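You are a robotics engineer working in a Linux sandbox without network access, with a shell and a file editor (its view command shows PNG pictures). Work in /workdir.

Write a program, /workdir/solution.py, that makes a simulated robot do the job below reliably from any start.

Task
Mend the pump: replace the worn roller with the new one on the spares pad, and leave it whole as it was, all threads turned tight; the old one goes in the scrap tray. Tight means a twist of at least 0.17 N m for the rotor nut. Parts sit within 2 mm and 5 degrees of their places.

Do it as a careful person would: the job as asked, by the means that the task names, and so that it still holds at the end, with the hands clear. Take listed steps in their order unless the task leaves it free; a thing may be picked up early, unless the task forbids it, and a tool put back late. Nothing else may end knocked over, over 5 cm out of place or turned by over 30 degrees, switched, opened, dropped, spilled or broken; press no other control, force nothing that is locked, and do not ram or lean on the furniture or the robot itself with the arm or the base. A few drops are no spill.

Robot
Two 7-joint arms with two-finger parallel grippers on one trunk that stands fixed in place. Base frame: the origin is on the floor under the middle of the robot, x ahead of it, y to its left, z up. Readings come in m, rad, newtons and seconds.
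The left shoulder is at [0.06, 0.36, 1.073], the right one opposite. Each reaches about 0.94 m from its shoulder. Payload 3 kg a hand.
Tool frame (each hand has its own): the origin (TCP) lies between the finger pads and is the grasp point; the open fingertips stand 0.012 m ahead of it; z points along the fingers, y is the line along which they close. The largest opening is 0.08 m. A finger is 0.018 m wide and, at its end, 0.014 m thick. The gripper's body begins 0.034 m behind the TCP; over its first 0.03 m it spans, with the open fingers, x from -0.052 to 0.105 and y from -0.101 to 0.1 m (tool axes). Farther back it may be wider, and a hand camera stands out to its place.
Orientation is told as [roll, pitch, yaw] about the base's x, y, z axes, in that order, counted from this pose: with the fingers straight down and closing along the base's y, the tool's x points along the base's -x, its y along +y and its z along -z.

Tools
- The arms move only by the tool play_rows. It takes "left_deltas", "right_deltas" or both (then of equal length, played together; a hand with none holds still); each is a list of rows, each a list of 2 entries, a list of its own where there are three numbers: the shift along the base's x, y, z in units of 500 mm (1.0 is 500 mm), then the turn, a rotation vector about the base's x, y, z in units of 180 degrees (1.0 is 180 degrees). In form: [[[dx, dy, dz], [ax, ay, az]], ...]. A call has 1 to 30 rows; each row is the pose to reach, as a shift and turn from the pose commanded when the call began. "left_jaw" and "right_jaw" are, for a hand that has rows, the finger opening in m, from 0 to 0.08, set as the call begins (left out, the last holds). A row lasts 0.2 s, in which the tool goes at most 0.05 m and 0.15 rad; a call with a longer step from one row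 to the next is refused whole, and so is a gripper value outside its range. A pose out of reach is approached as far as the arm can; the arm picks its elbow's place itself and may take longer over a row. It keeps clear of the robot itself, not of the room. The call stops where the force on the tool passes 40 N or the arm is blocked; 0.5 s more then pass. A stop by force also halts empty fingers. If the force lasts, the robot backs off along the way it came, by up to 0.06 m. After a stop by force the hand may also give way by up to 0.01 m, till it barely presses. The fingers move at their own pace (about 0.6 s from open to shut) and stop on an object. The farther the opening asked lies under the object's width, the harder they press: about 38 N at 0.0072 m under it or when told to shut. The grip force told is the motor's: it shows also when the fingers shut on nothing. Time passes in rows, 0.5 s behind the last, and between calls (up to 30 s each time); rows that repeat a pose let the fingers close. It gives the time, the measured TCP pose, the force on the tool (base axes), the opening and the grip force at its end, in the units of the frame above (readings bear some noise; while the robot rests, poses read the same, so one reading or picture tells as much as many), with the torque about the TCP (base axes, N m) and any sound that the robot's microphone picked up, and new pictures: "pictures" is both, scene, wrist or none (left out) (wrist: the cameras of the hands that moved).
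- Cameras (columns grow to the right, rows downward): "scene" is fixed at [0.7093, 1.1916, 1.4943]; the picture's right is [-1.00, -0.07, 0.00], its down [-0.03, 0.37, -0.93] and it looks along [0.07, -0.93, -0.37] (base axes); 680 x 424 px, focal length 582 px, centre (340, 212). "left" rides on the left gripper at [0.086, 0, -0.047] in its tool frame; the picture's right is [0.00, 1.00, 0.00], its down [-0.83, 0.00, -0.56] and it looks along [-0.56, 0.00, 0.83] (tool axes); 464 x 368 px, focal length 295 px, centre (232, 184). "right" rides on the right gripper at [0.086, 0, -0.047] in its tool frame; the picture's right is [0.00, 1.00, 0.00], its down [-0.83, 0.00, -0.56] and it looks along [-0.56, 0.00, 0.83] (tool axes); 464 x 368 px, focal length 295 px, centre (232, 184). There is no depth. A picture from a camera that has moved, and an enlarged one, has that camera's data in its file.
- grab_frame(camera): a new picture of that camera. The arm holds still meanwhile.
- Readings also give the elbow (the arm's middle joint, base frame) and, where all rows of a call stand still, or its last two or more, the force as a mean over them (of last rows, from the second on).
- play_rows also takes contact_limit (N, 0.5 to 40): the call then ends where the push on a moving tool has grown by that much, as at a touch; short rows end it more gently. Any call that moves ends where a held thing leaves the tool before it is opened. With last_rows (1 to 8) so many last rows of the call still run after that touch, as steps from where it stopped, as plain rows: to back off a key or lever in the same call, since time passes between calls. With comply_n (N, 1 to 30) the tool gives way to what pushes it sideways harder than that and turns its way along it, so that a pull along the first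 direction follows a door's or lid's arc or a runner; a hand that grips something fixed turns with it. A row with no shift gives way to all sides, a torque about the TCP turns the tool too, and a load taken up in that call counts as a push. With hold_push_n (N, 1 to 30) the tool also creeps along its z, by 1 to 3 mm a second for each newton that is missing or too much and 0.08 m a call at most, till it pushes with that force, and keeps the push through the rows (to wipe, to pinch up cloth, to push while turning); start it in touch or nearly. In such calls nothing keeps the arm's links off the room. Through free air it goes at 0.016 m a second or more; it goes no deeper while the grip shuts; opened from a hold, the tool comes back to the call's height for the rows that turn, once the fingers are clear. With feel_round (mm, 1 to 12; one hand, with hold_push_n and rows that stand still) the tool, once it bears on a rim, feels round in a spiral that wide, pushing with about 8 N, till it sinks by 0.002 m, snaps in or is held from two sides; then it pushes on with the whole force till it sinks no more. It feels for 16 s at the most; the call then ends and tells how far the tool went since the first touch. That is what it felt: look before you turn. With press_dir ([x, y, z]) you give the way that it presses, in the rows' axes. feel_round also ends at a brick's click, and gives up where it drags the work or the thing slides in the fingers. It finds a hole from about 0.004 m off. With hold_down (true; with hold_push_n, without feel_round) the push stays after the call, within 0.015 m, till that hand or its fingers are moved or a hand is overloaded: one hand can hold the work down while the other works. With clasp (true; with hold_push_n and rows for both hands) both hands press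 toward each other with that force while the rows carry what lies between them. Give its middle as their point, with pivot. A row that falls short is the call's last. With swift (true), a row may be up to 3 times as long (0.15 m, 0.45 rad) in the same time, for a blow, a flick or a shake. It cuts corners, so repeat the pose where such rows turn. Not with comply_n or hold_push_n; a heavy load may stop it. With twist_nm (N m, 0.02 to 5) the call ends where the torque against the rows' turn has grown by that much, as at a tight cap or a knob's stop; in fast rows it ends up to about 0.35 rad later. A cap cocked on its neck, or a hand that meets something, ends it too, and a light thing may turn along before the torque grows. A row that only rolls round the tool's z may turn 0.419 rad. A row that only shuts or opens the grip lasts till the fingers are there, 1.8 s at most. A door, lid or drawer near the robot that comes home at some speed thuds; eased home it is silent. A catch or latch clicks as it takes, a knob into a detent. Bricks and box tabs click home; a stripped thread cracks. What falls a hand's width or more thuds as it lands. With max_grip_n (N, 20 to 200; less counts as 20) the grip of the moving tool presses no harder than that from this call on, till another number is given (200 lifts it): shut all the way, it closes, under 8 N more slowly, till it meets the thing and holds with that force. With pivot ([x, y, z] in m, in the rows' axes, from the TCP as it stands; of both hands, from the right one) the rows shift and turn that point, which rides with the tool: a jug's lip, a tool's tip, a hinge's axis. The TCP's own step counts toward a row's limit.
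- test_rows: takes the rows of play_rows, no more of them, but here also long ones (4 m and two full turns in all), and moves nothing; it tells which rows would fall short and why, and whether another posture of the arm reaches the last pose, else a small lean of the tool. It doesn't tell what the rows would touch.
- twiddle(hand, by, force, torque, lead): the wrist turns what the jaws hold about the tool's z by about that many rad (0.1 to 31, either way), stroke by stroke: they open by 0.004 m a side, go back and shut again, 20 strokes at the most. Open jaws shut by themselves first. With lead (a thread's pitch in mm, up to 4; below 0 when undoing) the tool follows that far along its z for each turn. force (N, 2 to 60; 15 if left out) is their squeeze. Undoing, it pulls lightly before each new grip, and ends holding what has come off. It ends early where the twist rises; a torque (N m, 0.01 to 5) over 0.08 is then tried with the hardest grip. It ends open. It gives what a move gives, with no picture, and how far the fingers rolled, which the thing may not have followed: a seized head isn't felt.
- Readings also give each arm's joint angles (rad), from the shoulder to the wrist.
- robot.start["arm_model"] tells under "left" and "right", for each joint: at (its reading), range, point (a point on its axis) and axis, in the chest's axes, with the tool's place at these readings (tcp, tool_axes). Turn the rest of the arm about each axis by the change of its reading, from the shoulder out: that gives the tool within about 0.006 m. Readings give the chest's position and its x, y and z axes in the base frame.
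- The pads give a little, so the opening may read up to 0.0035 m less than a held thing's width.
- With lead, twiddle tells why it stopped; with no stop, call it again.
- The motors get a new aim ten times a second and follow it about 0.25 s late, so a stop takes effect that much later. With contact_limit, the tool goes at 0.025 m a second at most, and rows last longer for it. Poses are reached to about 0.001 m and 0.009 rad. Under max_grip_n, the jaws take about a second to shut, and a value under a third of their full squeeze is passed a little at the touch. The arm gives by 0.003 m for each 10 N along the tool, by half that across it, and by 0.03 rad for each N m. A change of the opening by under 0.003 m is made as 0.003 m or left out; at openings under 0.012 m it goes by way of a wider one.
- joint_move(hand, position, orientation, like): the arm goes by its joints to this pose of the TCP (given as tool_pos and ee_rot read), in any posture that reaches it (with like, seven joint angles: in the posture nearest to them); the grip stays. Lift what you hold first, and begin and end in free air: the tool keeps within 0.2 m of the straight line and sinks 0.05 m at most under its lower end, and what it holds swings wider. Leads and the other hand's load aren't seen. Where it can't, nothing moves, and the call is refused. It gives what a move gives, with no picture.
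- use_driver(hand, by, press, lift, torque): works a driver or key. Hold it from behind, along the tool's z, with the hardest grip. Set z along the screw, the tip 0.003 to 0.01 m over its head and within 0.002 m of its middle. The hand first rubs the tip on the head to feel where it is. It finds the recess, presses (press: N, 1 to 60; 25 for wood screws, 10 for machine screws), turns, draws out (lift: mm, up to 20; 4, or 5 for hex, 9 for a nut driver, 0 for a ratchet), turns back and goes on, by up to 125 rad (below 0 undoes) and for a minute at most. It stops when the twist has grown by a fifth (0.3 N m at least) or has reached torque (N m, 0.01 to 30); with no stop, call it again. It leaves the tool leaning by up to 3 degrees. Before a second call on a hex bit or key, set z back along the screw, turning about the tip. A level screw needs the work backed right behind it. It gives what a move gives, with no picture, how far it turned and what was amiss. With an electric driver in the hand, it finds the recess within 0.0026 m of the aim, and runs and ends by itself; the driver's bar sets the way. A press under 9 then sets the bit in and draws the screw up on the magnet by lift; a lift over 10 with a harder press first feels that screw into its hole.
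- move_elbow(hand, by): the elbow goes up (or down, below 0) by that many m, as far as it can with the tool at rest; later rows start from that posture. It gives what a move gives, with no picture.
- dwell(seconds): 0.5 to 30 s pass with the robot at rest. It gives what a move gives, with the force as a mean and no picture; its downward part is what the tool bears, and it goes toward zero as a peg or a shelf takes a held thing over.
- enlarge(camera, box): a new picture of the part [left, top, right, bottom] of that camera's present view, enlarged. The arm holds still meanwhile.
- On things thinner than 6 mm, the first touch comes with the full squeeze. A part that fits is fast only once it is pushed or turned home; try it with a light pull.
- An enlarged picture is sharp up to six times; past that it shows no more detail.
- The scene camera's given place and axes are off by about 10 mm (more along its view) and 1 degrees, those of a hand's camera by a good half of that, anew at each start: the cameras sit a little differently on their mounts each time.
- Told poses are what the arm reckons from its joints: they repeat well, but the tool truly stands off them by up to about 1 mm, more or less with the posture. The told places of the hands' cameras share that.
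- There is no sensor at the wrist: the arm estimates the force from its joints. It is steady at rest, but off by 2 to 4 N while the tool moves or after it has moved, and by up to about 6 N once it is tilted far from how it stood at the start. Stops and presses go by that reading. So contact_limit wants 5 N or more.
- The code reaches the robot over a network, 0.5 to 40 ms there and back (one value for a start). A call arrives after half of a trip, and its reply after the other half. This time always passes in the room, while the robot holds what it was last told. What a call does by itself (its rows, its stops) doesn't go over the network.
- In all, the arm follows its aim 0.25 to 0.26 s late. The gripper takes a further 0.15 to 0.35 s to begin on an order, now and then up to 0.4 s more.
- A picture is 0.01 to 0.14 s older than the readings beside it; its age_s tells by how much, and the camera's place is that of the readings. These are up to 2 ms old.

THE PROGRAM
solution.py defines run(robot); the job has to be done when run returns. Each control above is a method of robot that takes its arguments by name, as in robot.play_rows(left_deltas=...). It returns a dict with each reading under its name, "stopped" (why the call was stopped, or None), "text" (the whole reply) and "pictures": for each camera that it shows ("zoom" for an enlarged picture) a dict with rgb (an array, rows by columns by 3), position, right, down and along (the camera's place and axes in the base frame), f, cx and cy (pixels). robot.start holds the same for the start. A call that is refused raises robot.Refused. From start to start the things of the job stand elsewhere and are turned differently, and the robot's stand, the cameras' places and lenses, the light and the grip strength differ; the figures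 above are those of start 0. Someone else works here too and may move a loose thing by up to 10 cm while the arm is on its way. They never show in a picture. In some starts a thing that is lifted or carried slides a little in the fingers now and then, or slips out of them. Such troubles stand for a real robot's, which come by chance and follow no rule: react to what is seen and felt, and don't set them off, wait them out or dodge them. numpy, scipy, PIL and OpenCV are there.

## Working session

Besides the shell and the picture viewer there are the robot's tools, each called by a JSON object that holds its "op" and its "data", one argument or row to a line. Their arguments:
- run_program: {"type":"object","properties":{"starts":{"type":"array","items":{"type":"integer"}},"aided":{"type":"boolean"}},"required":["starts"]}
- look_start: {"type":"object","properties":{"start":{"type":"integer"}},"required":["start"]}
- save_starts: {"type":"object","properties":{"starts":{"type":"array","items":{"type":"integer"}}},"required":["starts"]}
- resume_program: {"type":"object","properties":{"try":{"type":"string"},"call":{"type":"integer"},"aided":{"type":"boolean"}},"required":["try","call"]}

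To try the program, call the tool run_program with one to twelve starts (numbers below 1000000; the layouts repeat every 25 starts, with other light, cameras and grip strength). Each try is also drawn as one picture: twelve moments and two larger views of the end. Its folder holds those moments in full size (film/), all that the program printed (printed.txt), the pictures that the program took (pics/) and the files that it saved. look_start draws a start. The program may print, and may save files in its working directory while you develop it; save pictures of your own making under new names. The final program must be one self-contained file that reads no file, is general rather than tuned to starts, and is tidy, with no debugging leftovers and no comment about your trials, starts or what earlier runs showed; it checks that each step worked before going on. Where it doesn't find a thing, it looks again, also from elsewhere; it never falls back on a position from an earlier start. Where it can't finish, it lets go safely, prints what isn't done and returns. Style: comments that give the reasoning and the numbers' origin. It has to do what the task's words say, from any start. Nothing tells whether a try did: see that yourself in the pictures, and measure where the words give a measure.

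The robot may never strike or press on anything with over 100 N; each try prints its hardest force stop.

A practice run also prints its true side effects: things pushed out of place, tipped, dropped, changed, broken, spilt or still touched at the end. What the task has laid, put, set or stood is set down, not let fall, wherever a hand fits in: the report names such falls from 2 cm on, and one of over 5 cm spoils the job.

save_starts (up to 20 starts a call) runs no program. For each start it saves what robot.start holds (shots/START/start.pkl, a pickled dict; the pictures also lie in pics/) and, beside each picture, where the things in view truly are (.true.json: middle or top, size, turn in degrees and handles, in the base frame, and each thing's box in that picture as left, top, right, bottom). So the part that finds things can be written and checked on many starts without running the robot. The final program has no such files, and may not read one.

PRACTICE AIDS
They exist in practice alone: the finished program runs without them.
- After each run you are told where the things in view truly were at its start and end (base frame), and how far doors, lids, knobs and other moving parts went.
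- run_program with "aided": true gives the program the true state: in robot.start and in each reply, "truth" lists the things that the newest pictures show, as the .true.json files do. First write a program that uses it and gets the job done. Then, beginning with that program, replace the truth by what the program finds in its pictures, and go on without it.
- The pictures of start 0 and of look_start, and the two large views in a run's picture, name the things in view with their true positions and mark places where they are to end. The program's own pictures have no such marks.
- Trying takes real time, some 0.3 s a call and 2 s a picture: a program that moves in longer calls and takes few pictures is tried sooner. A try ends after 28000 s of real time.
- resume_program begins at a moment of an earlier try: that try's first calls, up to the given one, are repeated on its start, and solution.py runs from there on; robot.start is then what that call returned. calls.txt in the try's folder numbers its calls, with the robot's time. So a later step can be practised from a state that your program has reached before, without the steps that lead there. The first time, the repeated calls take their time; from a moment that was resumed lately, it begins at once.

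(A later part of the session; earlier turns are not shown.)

```bash
cd /workdir; ls; ls dev runs | head -100; cat dev/lib.py dev/h.py dev/vis0.py
```

```text
dev
pics
runs
shots
solution.py
start0
dev:
e1.py
e2.py
e3.py
e4.py
e5.py
e6.py
e7.py
h.py
lib.py
m.png
m_scene0.png
m_scene1.png
m_w0.png
m_w1.png
m_w2.png
mont.py
t_cal.py
vis0.py

runs:
003_start3
004_start3
005_start3
006_start3
007_start3
008_start3
009_start28
009_start53
010_start28
011_start28
012_start16
012_start20
012_start23
012_start24
012_start3
012_start41
012_start45
012_start48
012_start49
012_start70
012_start73
012_start78
import numpy as np, pickle
from scipy.spatial.transform import Rotation as Rot
R0 = np.diag([-1.0, 1.0, -1.0])
class Arm:
    def __init__(s, robot, hand):
        s.r=robot; s.h=hand
        s.last=robot.start
        s.p=np.array(robot.start[hand+'_tool_pos']); s.R=Rot.from_euler('xyz',robot.start[hand+'_ee_rot'])
    def pos(s): return np.array(s.last[s.h+'_tool_pos'])
    def rot(s): return Rot.from_euler('xyz',s.last[s.h+'_ee_rot'])
    def sync(s): s.p=s.pos(); s.R=s.rot()
    def go(s,p=None,R=None,jaw=None,step=0.04,astep=0.13,hold=1,**kw):
        p=s.p if p is None else np.array(p,float); R=s.R if R is None else R
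        while True:
            d=p-s.p; rv=(R*s.R.inv()).as_rotvec()
            n=max(1,int(np.ceil(max(np.linalg.norm(d)/step,np.linalg.norm(rv)/astep))))
            m=min(n,30-hold)
            rows=[[list(d*(i+1)/n/0.5),list(rv*(i+1)/n/np.pi)] for i in range(m)]
            if m==n: rows+=[rows[-1]]*hold
            a={s.h+'_deltas':rows}
            if jaw is not None: a[s.h+'_jaw']=jaw
            s.last=s.r.play_rows(**a,**kw)
            if s.last['stopped']:
                s.sync(); return s.last
            s.p=s.p+d*m/n; s.R=Rot.from_rotvec(rv*m/n)*s.R
            if m==n: return s.last
    def show(s,tag=''):
        l=s.last;h=s.h
        print(tag,'t',l['t'],'pos',l[h+'_tool_pos'],'rot',l[h+'_ee_rot'],'F',l[h+'_wrist_force'],'T',l[h+'_torque'],'gap',l[h+'_finger_gap'],l[h+'_finger_force'],'cmd',np.round(s.p,4))
def E(r,p,y): return Rot.from_euler('xyz',[r,p,y])
def truth(rep,name):
    return [t for t in rep['truth'] if t['name']==name]
def brief(r,tag='',h='left'):
    ex=[l[:70] for l in r['text'].split('\n') if not l.startswith(('right','chest','left','t:','stops so'))]
    print(tag,'t',r['t'],r[h+'_tool_pos'],r[h+'_ee_rot'],'F',r[h+'_wrist_force'],'T',r[h+'_torque'][2],'gap',r[h+'_finger_gap'],r[h+'_finger_force'],ex)
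def tr(robot,*names):
    r=robot.grab_frame(camera='left')
    for n in names: print('      ',[(t['name'],t['centre'],t['yaw'],t['tilt']) for t in truth(r,n) if not (n=='roller' and abs(t['centre'][0]-0.717)<0.001)])
    return r
def roll(robot,L,ang,dz,jaw,pre=0,**kw):
    n=int(np.ceil(abs(ang)/0.41))
    rows=[[[0,0,0],[0,0,0]]]*pre+[[[0,0,dz*(i+1)/n/0.5],[0,0,ang*(i+1)/n/np.pi]] for i in range(n)]
    r=robot.play_rows(left_deltas=rows,left_jaw=jaw,**kw); L.last=r
    if r['stopped']: L.sync()
    else: L.p=L.p+[0,0,dz]; L.R=E(0,0,ang)*L.R
    return r
import cv2
import numpy as np
from scipy.optimize import least_squares
from scipy.spatial.transform import Rotation as Rot

class View:
    def __init__(self, picture, mount=np.zeros(6)):
        self.picture = picture
        self.rgb = np.asarray(picture["rgb"], np.float32)
        told = np.column_stack([picture[k] for k in ("right", "down", "along")])
        u, _, vt = np.linalg.svd(told)
        self.told_axes, self.told_place = u @ vt, np.array(picture["position"], float)
        self.f = picture["f"]
        self.centre = np.array([picture["cx"], picture["cy"]]) - 0.5
        self.set_mount(mount)
    def set_mount(self, mount):
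        self.place = self.told_place + self.told_axes @ mount[:3]
        self.axes = self.told_axes @ Rot.from_rotvec(mount[3:6]).as_matrix()
    def project(self, points):
        local = (np.asarray(points) - self.place) @ self.axes
        return self.centre + self.f * local[..., :2] / np.maximum(local[..., 2:], 1e-3)
    def on_level(self, pixels, z):
        flat = (np.asarray(pixels, float) - self.centre) / self.f
        rays = np.concatenate([flat, np.ones_like(flat[..., :1])], -1) @ self.axes.T
        return self.place + rays * (z - self.place[2]) / np.minimum(rays[..., 2:], -1e-3)
    def plan(self, image, origin, shape, cell, z, border=0):
        """top view: rows along x, columns along y"""
        K = np.array([[self.f, 0, self.centre[0]], [0, self.f, self.centre[1]], [0, 0, 1]])
        M = np.array([[0, cell, origin[0] - self.place[0]], [cell, 0, origin[1] - self.place[1]], [0, 0, z - self.place[2]]])
        return cv2.warpPerspective(image, K @ self.axes.T @ M, shape[::-1], flags=cv2.INTER_LINEAR | cv2.WARP_INVERSE_MAP, borderValue=border)

def blur(a, s): return cv2.GaussianBlur(a, (0, 0), s)

def grain(view, origin, shape, cell, z):
    log = np.log(view.rgb.sum(2) + 12)
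    ok = np.zeros(log.shape, np.float32); ok[2:265, 2:-2] = 1
    flat = view.plan(log, origin, shape, cell, z)
    ok = view.plan(ok, origin, shape, cell, z) > 0.99
    band = blur(flat, 0.8) - blur(flat, 3.0)
    ok = cv2.erode(ok.astype(np.uint8), np.ones((9, 9))) > 0
    band /= np.sqrt(blur(band ** 2, 5) + 1e-4)
    return band * ok, ok

def matches(a, b, reach, half=16, step=24):
    (ia, oa), (ib, ob) = a, b
    out = []
    m = half + reach
    for r in range(m, ia.shape[0] - m, step):
        for c in range(m, ia.shape[1] - m, step):
            if not (oa[r - half:r + half, c - half:c + half].all() and ob[r - half:r + half, c - half:c + half].all()): continue
            s = cv2.matchTemplate(ib[r - m:r + m, c - m:c + m], ia[r - half:r + half, c - half:c + half], cv2.TM_CCOEFF_NORMED)
            _, best, _, (j, i) = cv2.minMaxLoc(s)
            if best < 0.55 or not (0 < i < 2 * reach and 0 < j < 2 * reach): continue
            cr, cc = 2 * best - s[i - 1, j] - s[i + 1, j], 2 * best - s[i, j - 1] - s[i, j + 1]
            if min(cr, cc) < 0.04: continue
            out.append([r, c, r + i - reach + (s[i + 1, j] - s[i - 1, j]) / (2 * cr), c + j - reach + (s[i, j + 1] - s[i, j - 1]) / (2 * cc)])
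    return np.array(out).reshape(-1, 4)

def calibrate(pics, middle, z, usef=False):
    views = [View(p) for p in pics]
    cell, shape = 0.001, (400, 440)
    origin = np.array(middle) - np.array(shape) * cell / 2
    x = np.r_[np.zeros(6), z]
    for reach in (22, 5):
        G = [grain(v, origin, shape, cell, x[6]) for v in views]
        pairs = []
        for i in range(len(views)):
            for j in range(i):
                if reach > 10 and j > 1: continue
                m = matches(G[i], G[j], reach)
                if len(m):
                    w = lambda rc: np.c_[origin + rc * cell, np.full(len(rc), x[6])]
                    pairs.append((i, j, views[i].project(w(m[:, :2])), views[j].project(w(m[:, 2:]))))
        def res(x):
            for v in views: v.set_mount(x)
            e = [(views[i].on_level(a, x[6]) - views[j].on_level(b, x[6]))[:, :2].ravel() / 0.0003 for i, j, a, b in pairs]
            return np.concatenate(e + [x[:3] / 0.006, x[3:6] / 0.012])
        if reach > 10: x = least_squares(res, x, loss="soft_l1", x_scale=0.01).x
        x = least_squares(res, x, loss="cauchy", x_scale=0.01).x
        r = res(x)
    return x, len(r) // 2, np.median(abs(r)) * 0.3
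```

```bash
cd /workdir; cat dev/e7.py dev/t_cal.py; cat shots/3/pics/*scene*.true.json | head -c 3000
```

```text
DATA=[]
def keep(r,tag):
    for c,p in r['pictures'].items(): DATA.append(dict(tag=tag,cam=c,pic=p,truth=r.get('truth'),read={k:v for k,v in r.items() if k not in('pictures','truth')}))
def inhand(L,r,name,tag):
    keep(r,tag)
    ts=[t for t in truth(r,name) if name!='roller' or abs(t['centre'][2]-0.947)>0.0005 or abs(t['centre'][0]-0.717)>0.001]
    for t in ts: print(tag,r['t'],np.round((np.array(t['centre'])-L.pos())*1000,0),t['yaw'],t['tilt'],'gap',r['left_finger_gap'],r['left_finger_force'],r.get('heard',''),(r['stopped'] or '')[28:60], t['centre'] if r['stopped'] else '')
    if not ts: print(tag,'unseen',r['left_finger_gap'],r.get('heard',''))
def run(robot):
  try:
    L=Arm(robot,'left'); Rr=Arm(robot,'right')
    Rr.go([0.45,-0.45,1.22])
    x,y=truth(robot.start,'rotor nut')[0]['centre'][:2]
    c=np.array([x-0.03,y+0.22,1.07])
    for d,R in [((0,0,0.06),E(0,0,0)),((0,0,0),E(0,0,0)),((0,0,0),E(0,0,1.2)),((0,0,0),E(0,0,-1.2)),((0,0.05,-0.01),E(0.35,0,0)),((0,-0.03,-0.01),E(-0.35,0,0)),((0,0.0,-0.01),E(0,0.35,0))]:
        keep(L.go(c+d,R,pictures='wrist'),'cal')
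    keep(L.go([x,y,1.07],E(0,0,0),jaw=0.05,pictures='wrist'),'knob'); keep(robot.enlarge(camera='left',box=[155,130,309,300]),'knobz')
    L.go([x,y,1.014],step=0.02)
    G=[x-0.06,y+0.36]; g='pump guard'
    inhand(L,L.go(jaw=0.024,hold=3,pictures='wrist'),g,'g0')
    ok=True
    for i,p in enumerate([[x,y,1.095],[x,y+0.15,1.095],[x,y+0.15,1.01],G+[1.01],G+[0.97]]):
        r=L.go(p,step=0.02,pictures='wrist'); inhand(L,r,g,f'g{i+1}')
        if r['stopped']: ok=False; break
    if ok: L.go(G+[0.955],contact_limit=6)
    L.go(jaw=0.05,hold=2); r=L.go([L.p[0],L.p[1],1.08],pictures='wrist'); keep(r,'gpark'); print([(t['centre'],t['tilt']) for t in truth(r,g)])
    keep(L.go([x,y,1.05],pictures='wrist'),'nut'); keep(robot.enlarge(camera='left',box=[140,90,324,280]),'nutz')
    r=L.go([x,y+0.2,1.15],pictures='wrist'); keep(r,'survey')
    q=[t for t in truth(r,'roller') if t['centre'][2]<0.9][0]['centre'][:2]
    yaw=-1.4 if q[1]-y<0.2 else 1.4
    L.go(q+[1.05],E(0,0,yaw),jaw=0.035); keep(L.go(q+[0.95],pictures='wrist'),'roller'); keep(robot.enlarge(camera='left',box=[180,170,284,280]),'rollerz')
    L.go(q+[0.897],step=0.02); n='roller'
    inhand(L,L.go(jaw=0.017,hold=2,pictures='wrist'),n,'r0'); ok=True
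    for i,(p,a) in enumerate([(q+[1.03],yaw),([x-0.05,y,1.03],0),(q+[1.03],yaw),(q+[0.905],yaw)]):
        r=L.go(p,E(0,0,a),step=0.02,pictures='wrist'); inhand(L,r,n,f'r{i+1}')
        if r['stopped']: ok=False; break
        if i==1: keep(robot.enlarge(camera='left',box=[172,220,292,368]),'rheldz')
    if ok: L.go(q+[0.89],contact_limit=6)
    L.go(jaw=0.035,hold=2); r=L.go([L.p[0],L.p[1],1.1],pictures='wrist'); print([(t['centre'],t['tilt']) for t in truth(r,n) if t['centre'][2]<0.94])
  finally:
    pickle.dump(DATA,open('data.pkl','wb'))
import pickle,sys,time,glob
sys.path.insert(0,'dev')
from vis0 import *
np.set_printoptions(precision=2,suppress=True,linewidth=150)
for s in [3, 23, 20, 24, 16, 48, 45, 49, 41, 73, 70, 78]:
    D=pickle.load(open(f'runs/012_start{s}/data.pkl','rb'))
    cal=[d for d in D if d['tag']=='cal']
    mid=np.array(cal[1]['read']['left_tool_pos'][:2])+[0.02,0]
    t=time.time()
    for sel in ([0,1,2,3,4,5,6],):
        x,n,e=calibrate([cal[i]['pic'] for i in sel],mid,0.87)
        print(s,x[:3]*1000,np.degrees(x[3:6]),'z %.4f'%x[6],n,'%.3f'%e,'%.1fs'%(time.time()-t))
{"time_s": 0.0, "things": [{"name": "roller", "centre": [0.717, 0.144, 0.947], "size": [0.021, 0.021, 0.028], "yaw": -90.0, "tilt": 0, "foot_top_z": [0.933, 0.961], "box": [325, 285, 338, 300]}, {"name": "roller", "centre": [0.717, 0.096, 0.947], "size": [0.021, 0.021, 0.028], "yaw": -90.0, "tilt": 0, "foot_top_z": [0.933, 0.961]}, {"name": "roller", "centre": [0.786, 0.242, 0.884], "size": [0.021, 0.021, 0.028], "yaw": 120.0, "tilt": 0, "foot_top_z": [0.87, 0.898], "box": [247, 329, 262, 352]}, {"name": "rotor plate", "centre": [0.696, 0.12, 0.969], "size": [0.074, 0.067, 0.016], "yaw": -90.0, "tilt": 0, "foot_top_z": [0.961, 0.977], "box": [323, 269, 372, 287]}, {"name": "rotor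 nut", "centre": [0.703, 0.12, 0.984], "size": [0.025, 0.025, 0.014], "yaw": -90.0, "tilt": 0, "foot_top_z": [0.977, 0.991], "box": [340, 259, 357, 272]}, {"name": "pump guard", "centre": [0.703, 0.12, 0.972], "size": [0.126, 0.126, 0.104], "yaw": -90.0, "tilt": 0, "foot_top_z": [0.92, 1.024], "box": [307, 239, 390, 322]}, {"name": "worn roller", "centre": [0.675, 0.12, 0.947], "size": [0.021, 0.021, 0.028], "yaw": -90.0, "tilt": 0, "foot_top_z": [0.933, 0.961], "box": [356, 286, 370, 304]}, {"name": "scrap", "top": [0.668, -0.08, 0.874], "size": [0.104, 0.084], "yaw": -90.0}, {"name": "scrap tray", "centre": [0.668, -0.08, 0.882], "size": [0.11, 0.09, 0.025], "yaw": -90.0, "tilt": 0, "foot_top_z": [0.87, 0.895], "box": [392, 276, 462, 316]}, {"name": "spares pad", "centre": [0.658, 0.3, 0.871], "size": [0.07, 0.08, 0.003], "yaw": -90.0, "tilt": 0, "foot_top_z": [0.87, 0.873], "box": [254, 371, 336, 415]}, {"name": "peristaltic pump", "centre": [0.695, 0.12, 0.93], "size": [0.15, 0.166, 0.12], "yaw": -90.0, "tilt": 0, "foot_top_z": [0.87, 0.99], "box": [281, 262, 413, 364]}]}
```

View /workdir/start0/pics/000_scene.png

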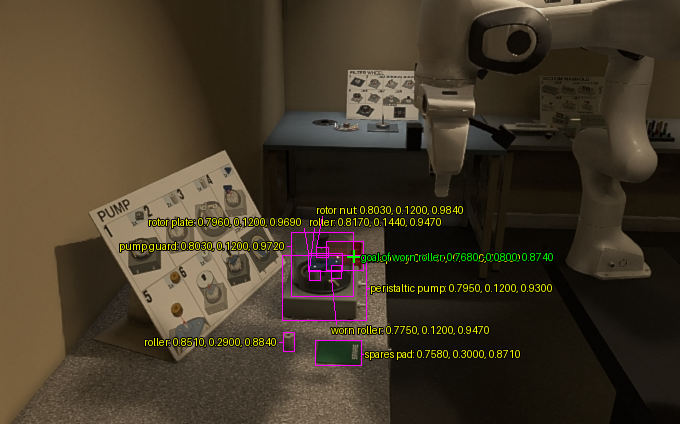

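```bash
cd /workdir; cat dev/mont.py; ls runs/012_start3/pics | head -50; python3 dev/mont.py dev/m.png 4 1 $(ls runs/012_start3/pics/*.png | grep -v true | head -16)
```

```text
import sys
from PIL import Image, ImageDraw
out=sys.argv[1]; cols=int(sys.argv[2]); sc=float(sys.argv[3]); fs=sys.argv[4:]
ims=[Image.open(f).convert('RGB') for f in fs]
ims=[i.resize((int(i.width*sc),int(i.height*sc)),Image.BICUBIC) for i in ims]
W=max(i.width for i in ims);H=max(i.height for i in ims)
m=Image.new('RGB',(W*cols,H*((len(ims)+cols-1)//cols)))
d=ImageDraw.Draw(m)
for k,i in enumerate(ims):
    m.paste(i,((k%cols)*W,(k//cols)*H)); d.text(((k%cols)*W+3,(k//cols)*H+3),'/'.join(fs[k].split('/')[-3::2]),fill=(255,255,0))
m.save(out)
000_left.json
000_left.png
000_right.json
000_right.png
000_scene.json
000_scene.png
002_left.json
002_left.png
003_left.json
003_left.png
005_left.json
005_left.png
006_left.json
006_left.png
008_left.json
008_left.png
009_left.json
009_left.png
010_left.json
010_left.png
012_left.json
012_left.png
013_zoom.json
013_zoom.png
015_left.json
015_left.png
017_left.json
017_left.png
018_left.json
018_left.png
019_left.json
019_left.png
021_left.json
021_left.png
022_left.json
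022_left.png
026_left.json
026_left.png
027_left.json
027_left.png
029_zoom.json
029_zoom.png
030_left.json
030_left.png
032_left.json
032_left.png
034_zoom.json
034_zoom.png
036_left.json
036_left.png
```

View /workdir/dev/m.png

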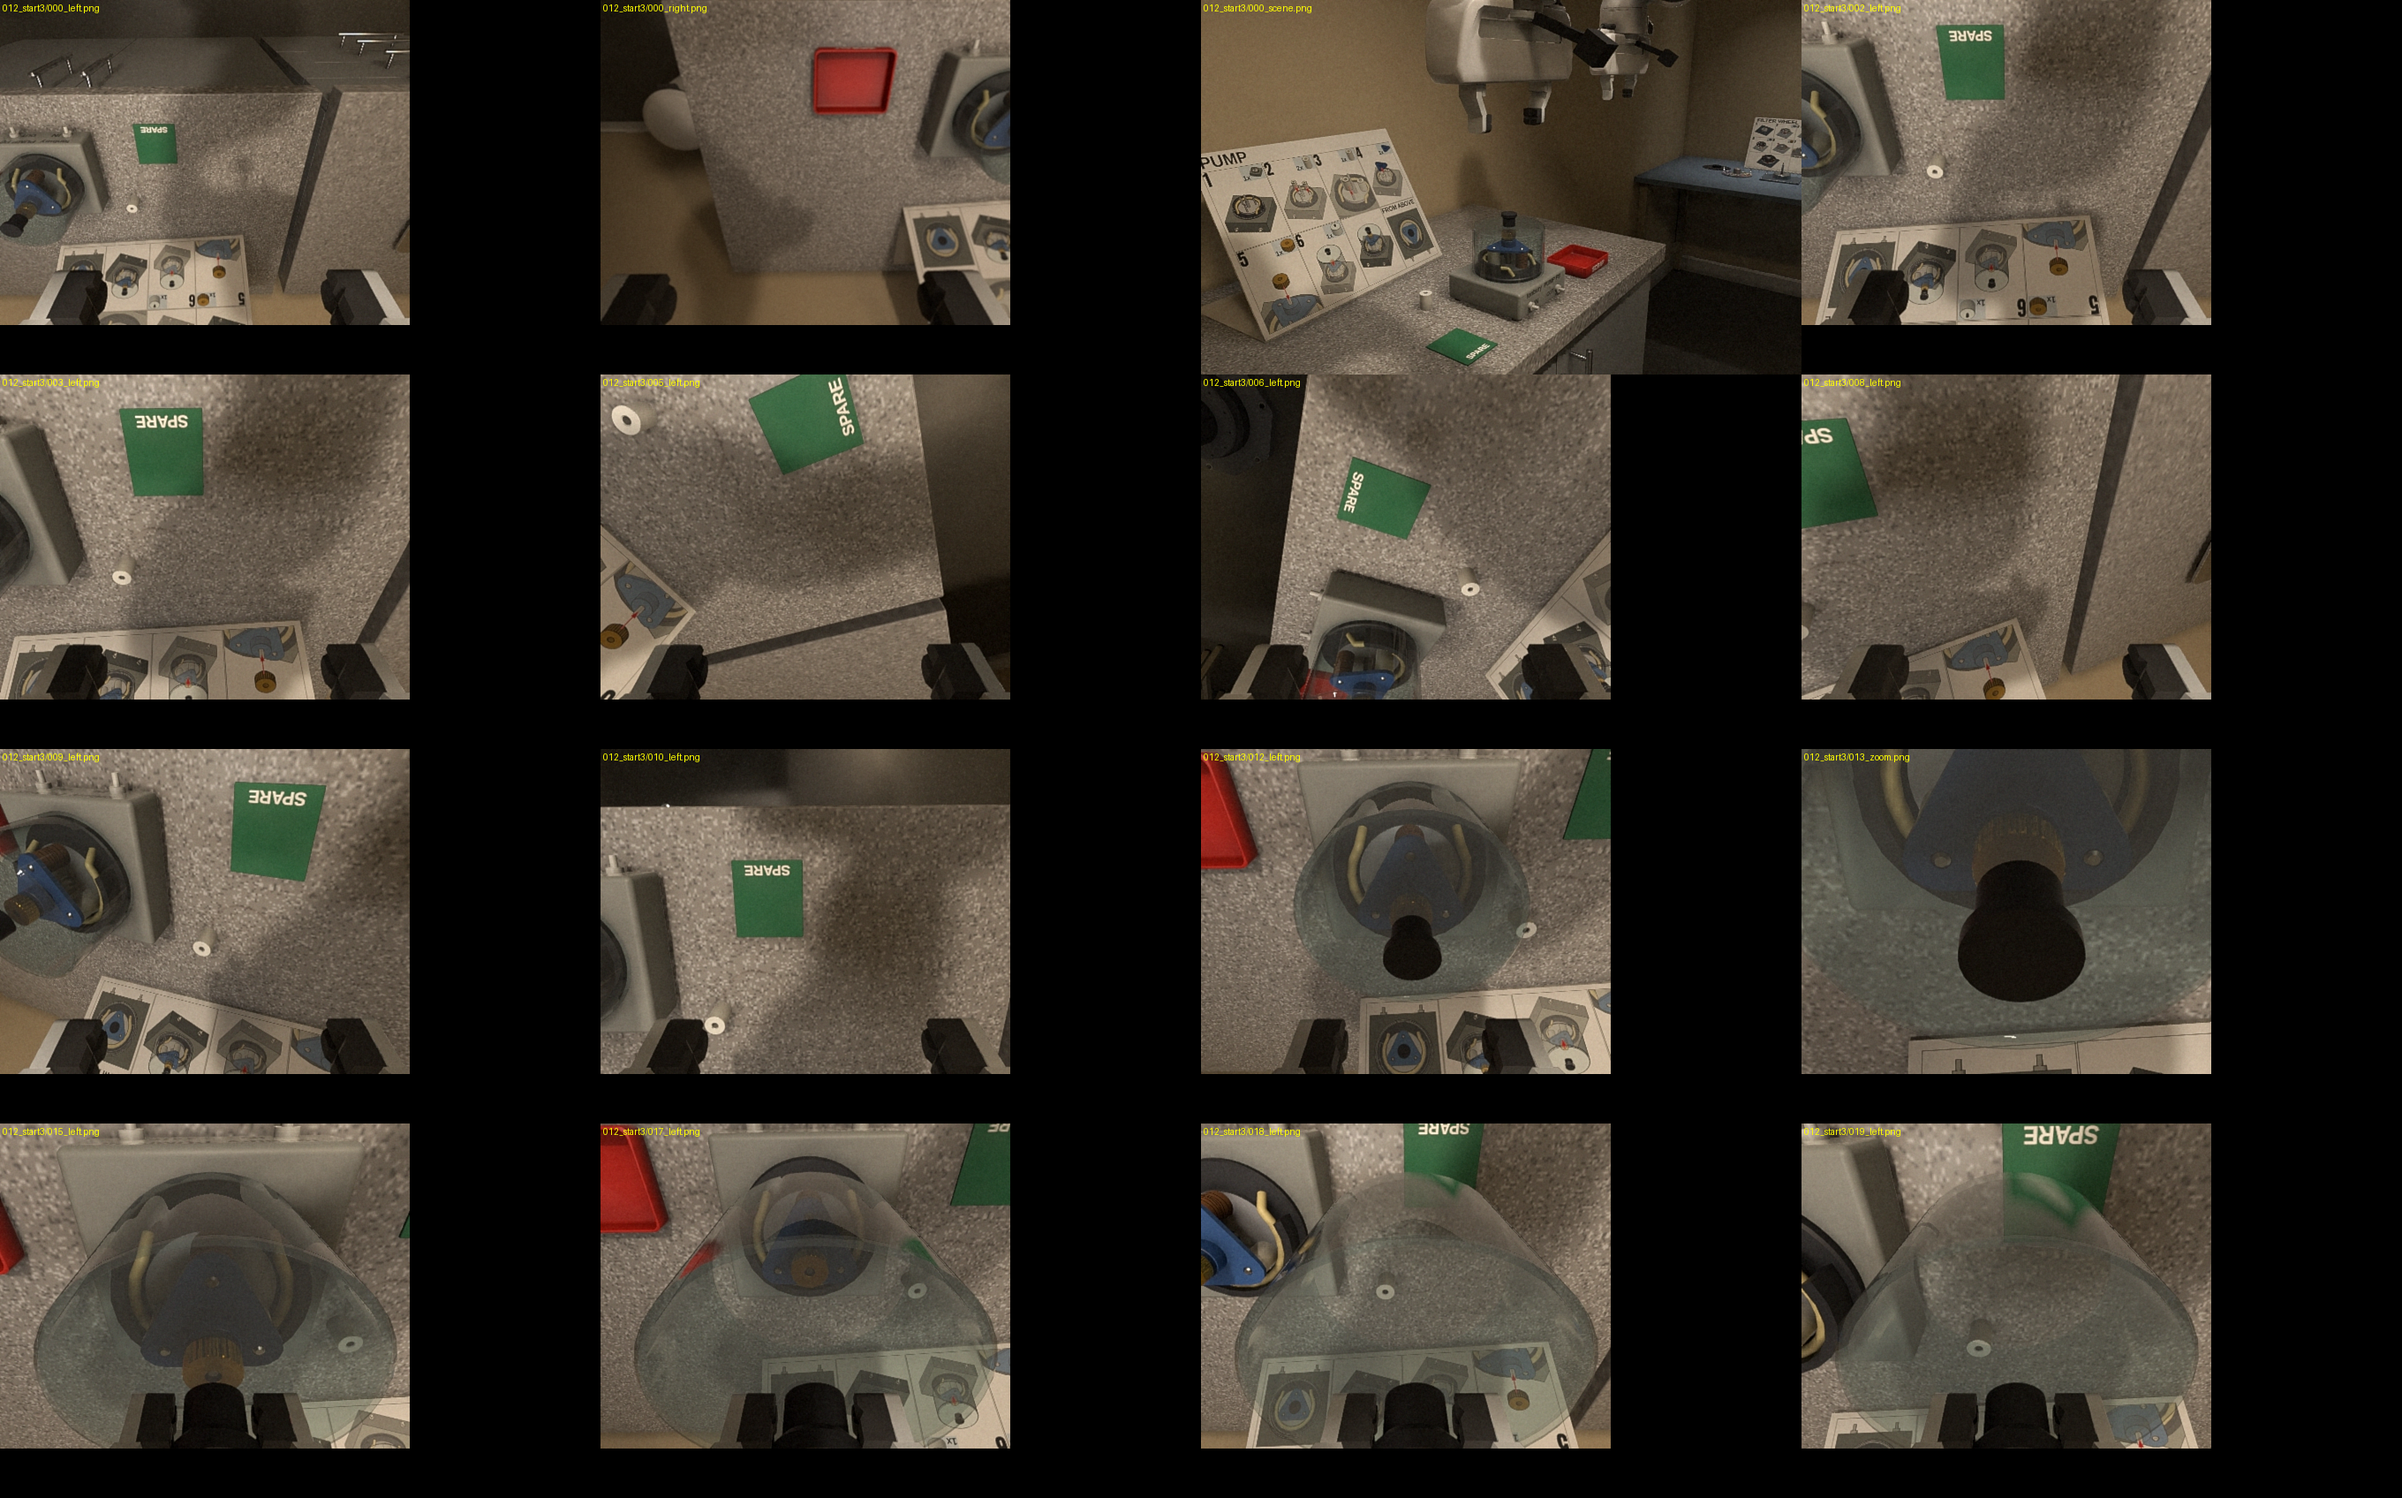

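```bash
cd /workdir; cat > dev/dm.py <<'E'
import pickle,sys,cv2,numpy as np
def grid(ims,cols,h=300):
    ims=[cv2.resize(np.asarray(i).astype(np.uint8),(int(i.shape[1]*h/i.shape[0]),h),interpolation=cv2.INTER_AREA) for i in ims]
    W=max(i.shape[1] for i in ims); rows=(len(ims)+cols-1)//cols
    m=np.zeros((rows*h,cols*W,3),np.uint8)
    for k,i in enumerate(ims):
        if i.ndim==2: i=np.dstack([i]*3)
        m[k//cols*h:(k//cols+1)*h,k%cols*W:k%cols*W+i.shape[1]]=i
    return m
def save(ims,cols,h=300,fn='dev/m.png'): cv2.imwrite(fn,grid(ims,cols,h)[...,::-1])
S=[3,23,20,24,16,48,45,49,41,73,70,78]
def load(s): return pickle.load(open(f'runs/012_start{s}/data.pkl','rb'))
E
python3 -c "
import sys; sys.path.insert(0,'dev')
from dm import *
ims=[]
for tag in ['nutz','rollerz','rheldz']:
  for s in [3,23,20,24,16]:
    for d in load(s):
      if d['tag']==tag: ims.append(d['pic']['rgb']); sh=d['pic']['rgb'].shape, d['pic']['f']
  print(sh)
save(ims,5,330)
"
```

```text
((368, 464, 3), 570.6)
((368, 464, 3), 985.6)
((368, 464, 3), 732.6)
```

View /workdir/dev/m.png

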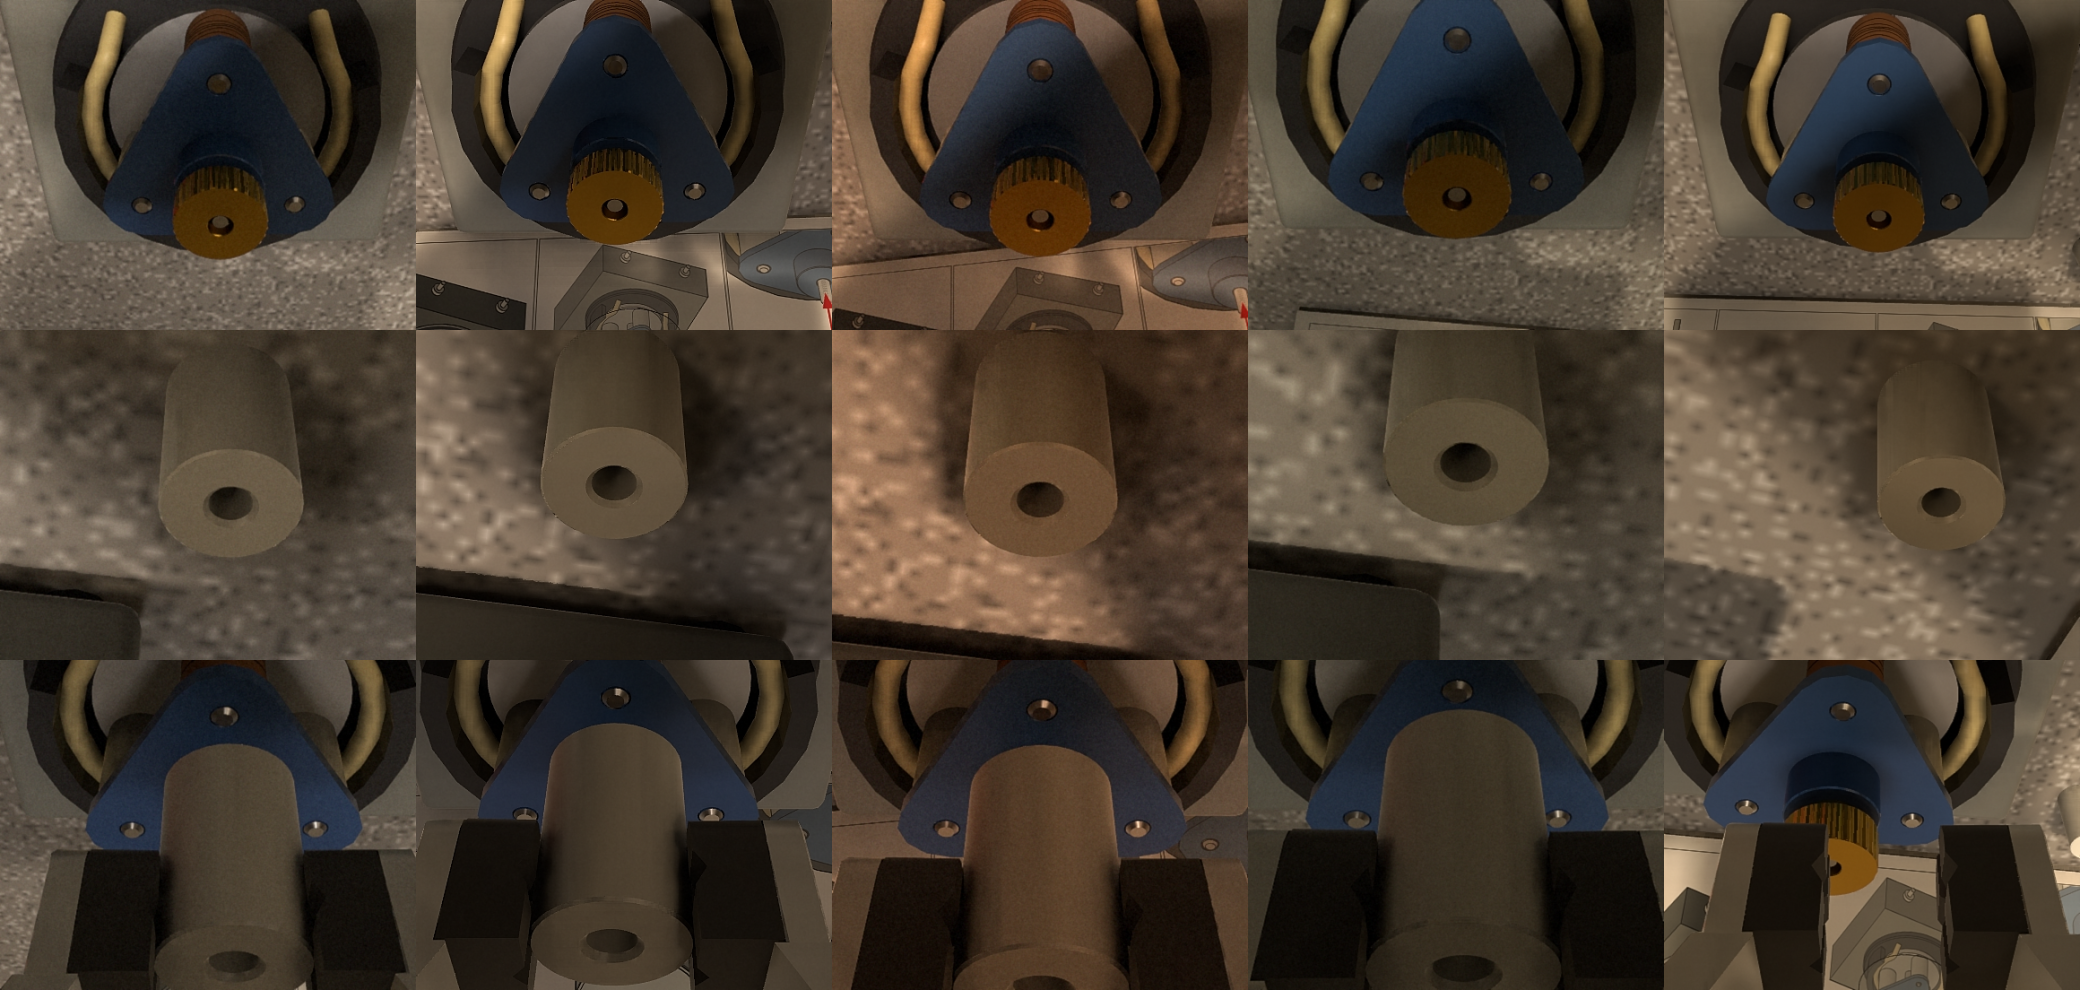

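```bash
cd /workdir; ls runs/008_start3/pics | grep png | tr '\n' ' '; python3 dev/mont.py dev/m.png 5 0.7 $(ls runs/008_start3/pics/*.png | tail -n +4| head -20)
```

```text
036_zoom.png 038_left.png 045_left.png 046_zoom.png 048_left.png 049_zoom.png 051_left.png 052_zoom.png 059_left.png 060_zoom.png 061_left.png 063_left.png 064_zoom.png 066_left.png 068_zoom.png 069_zoom.png 
```

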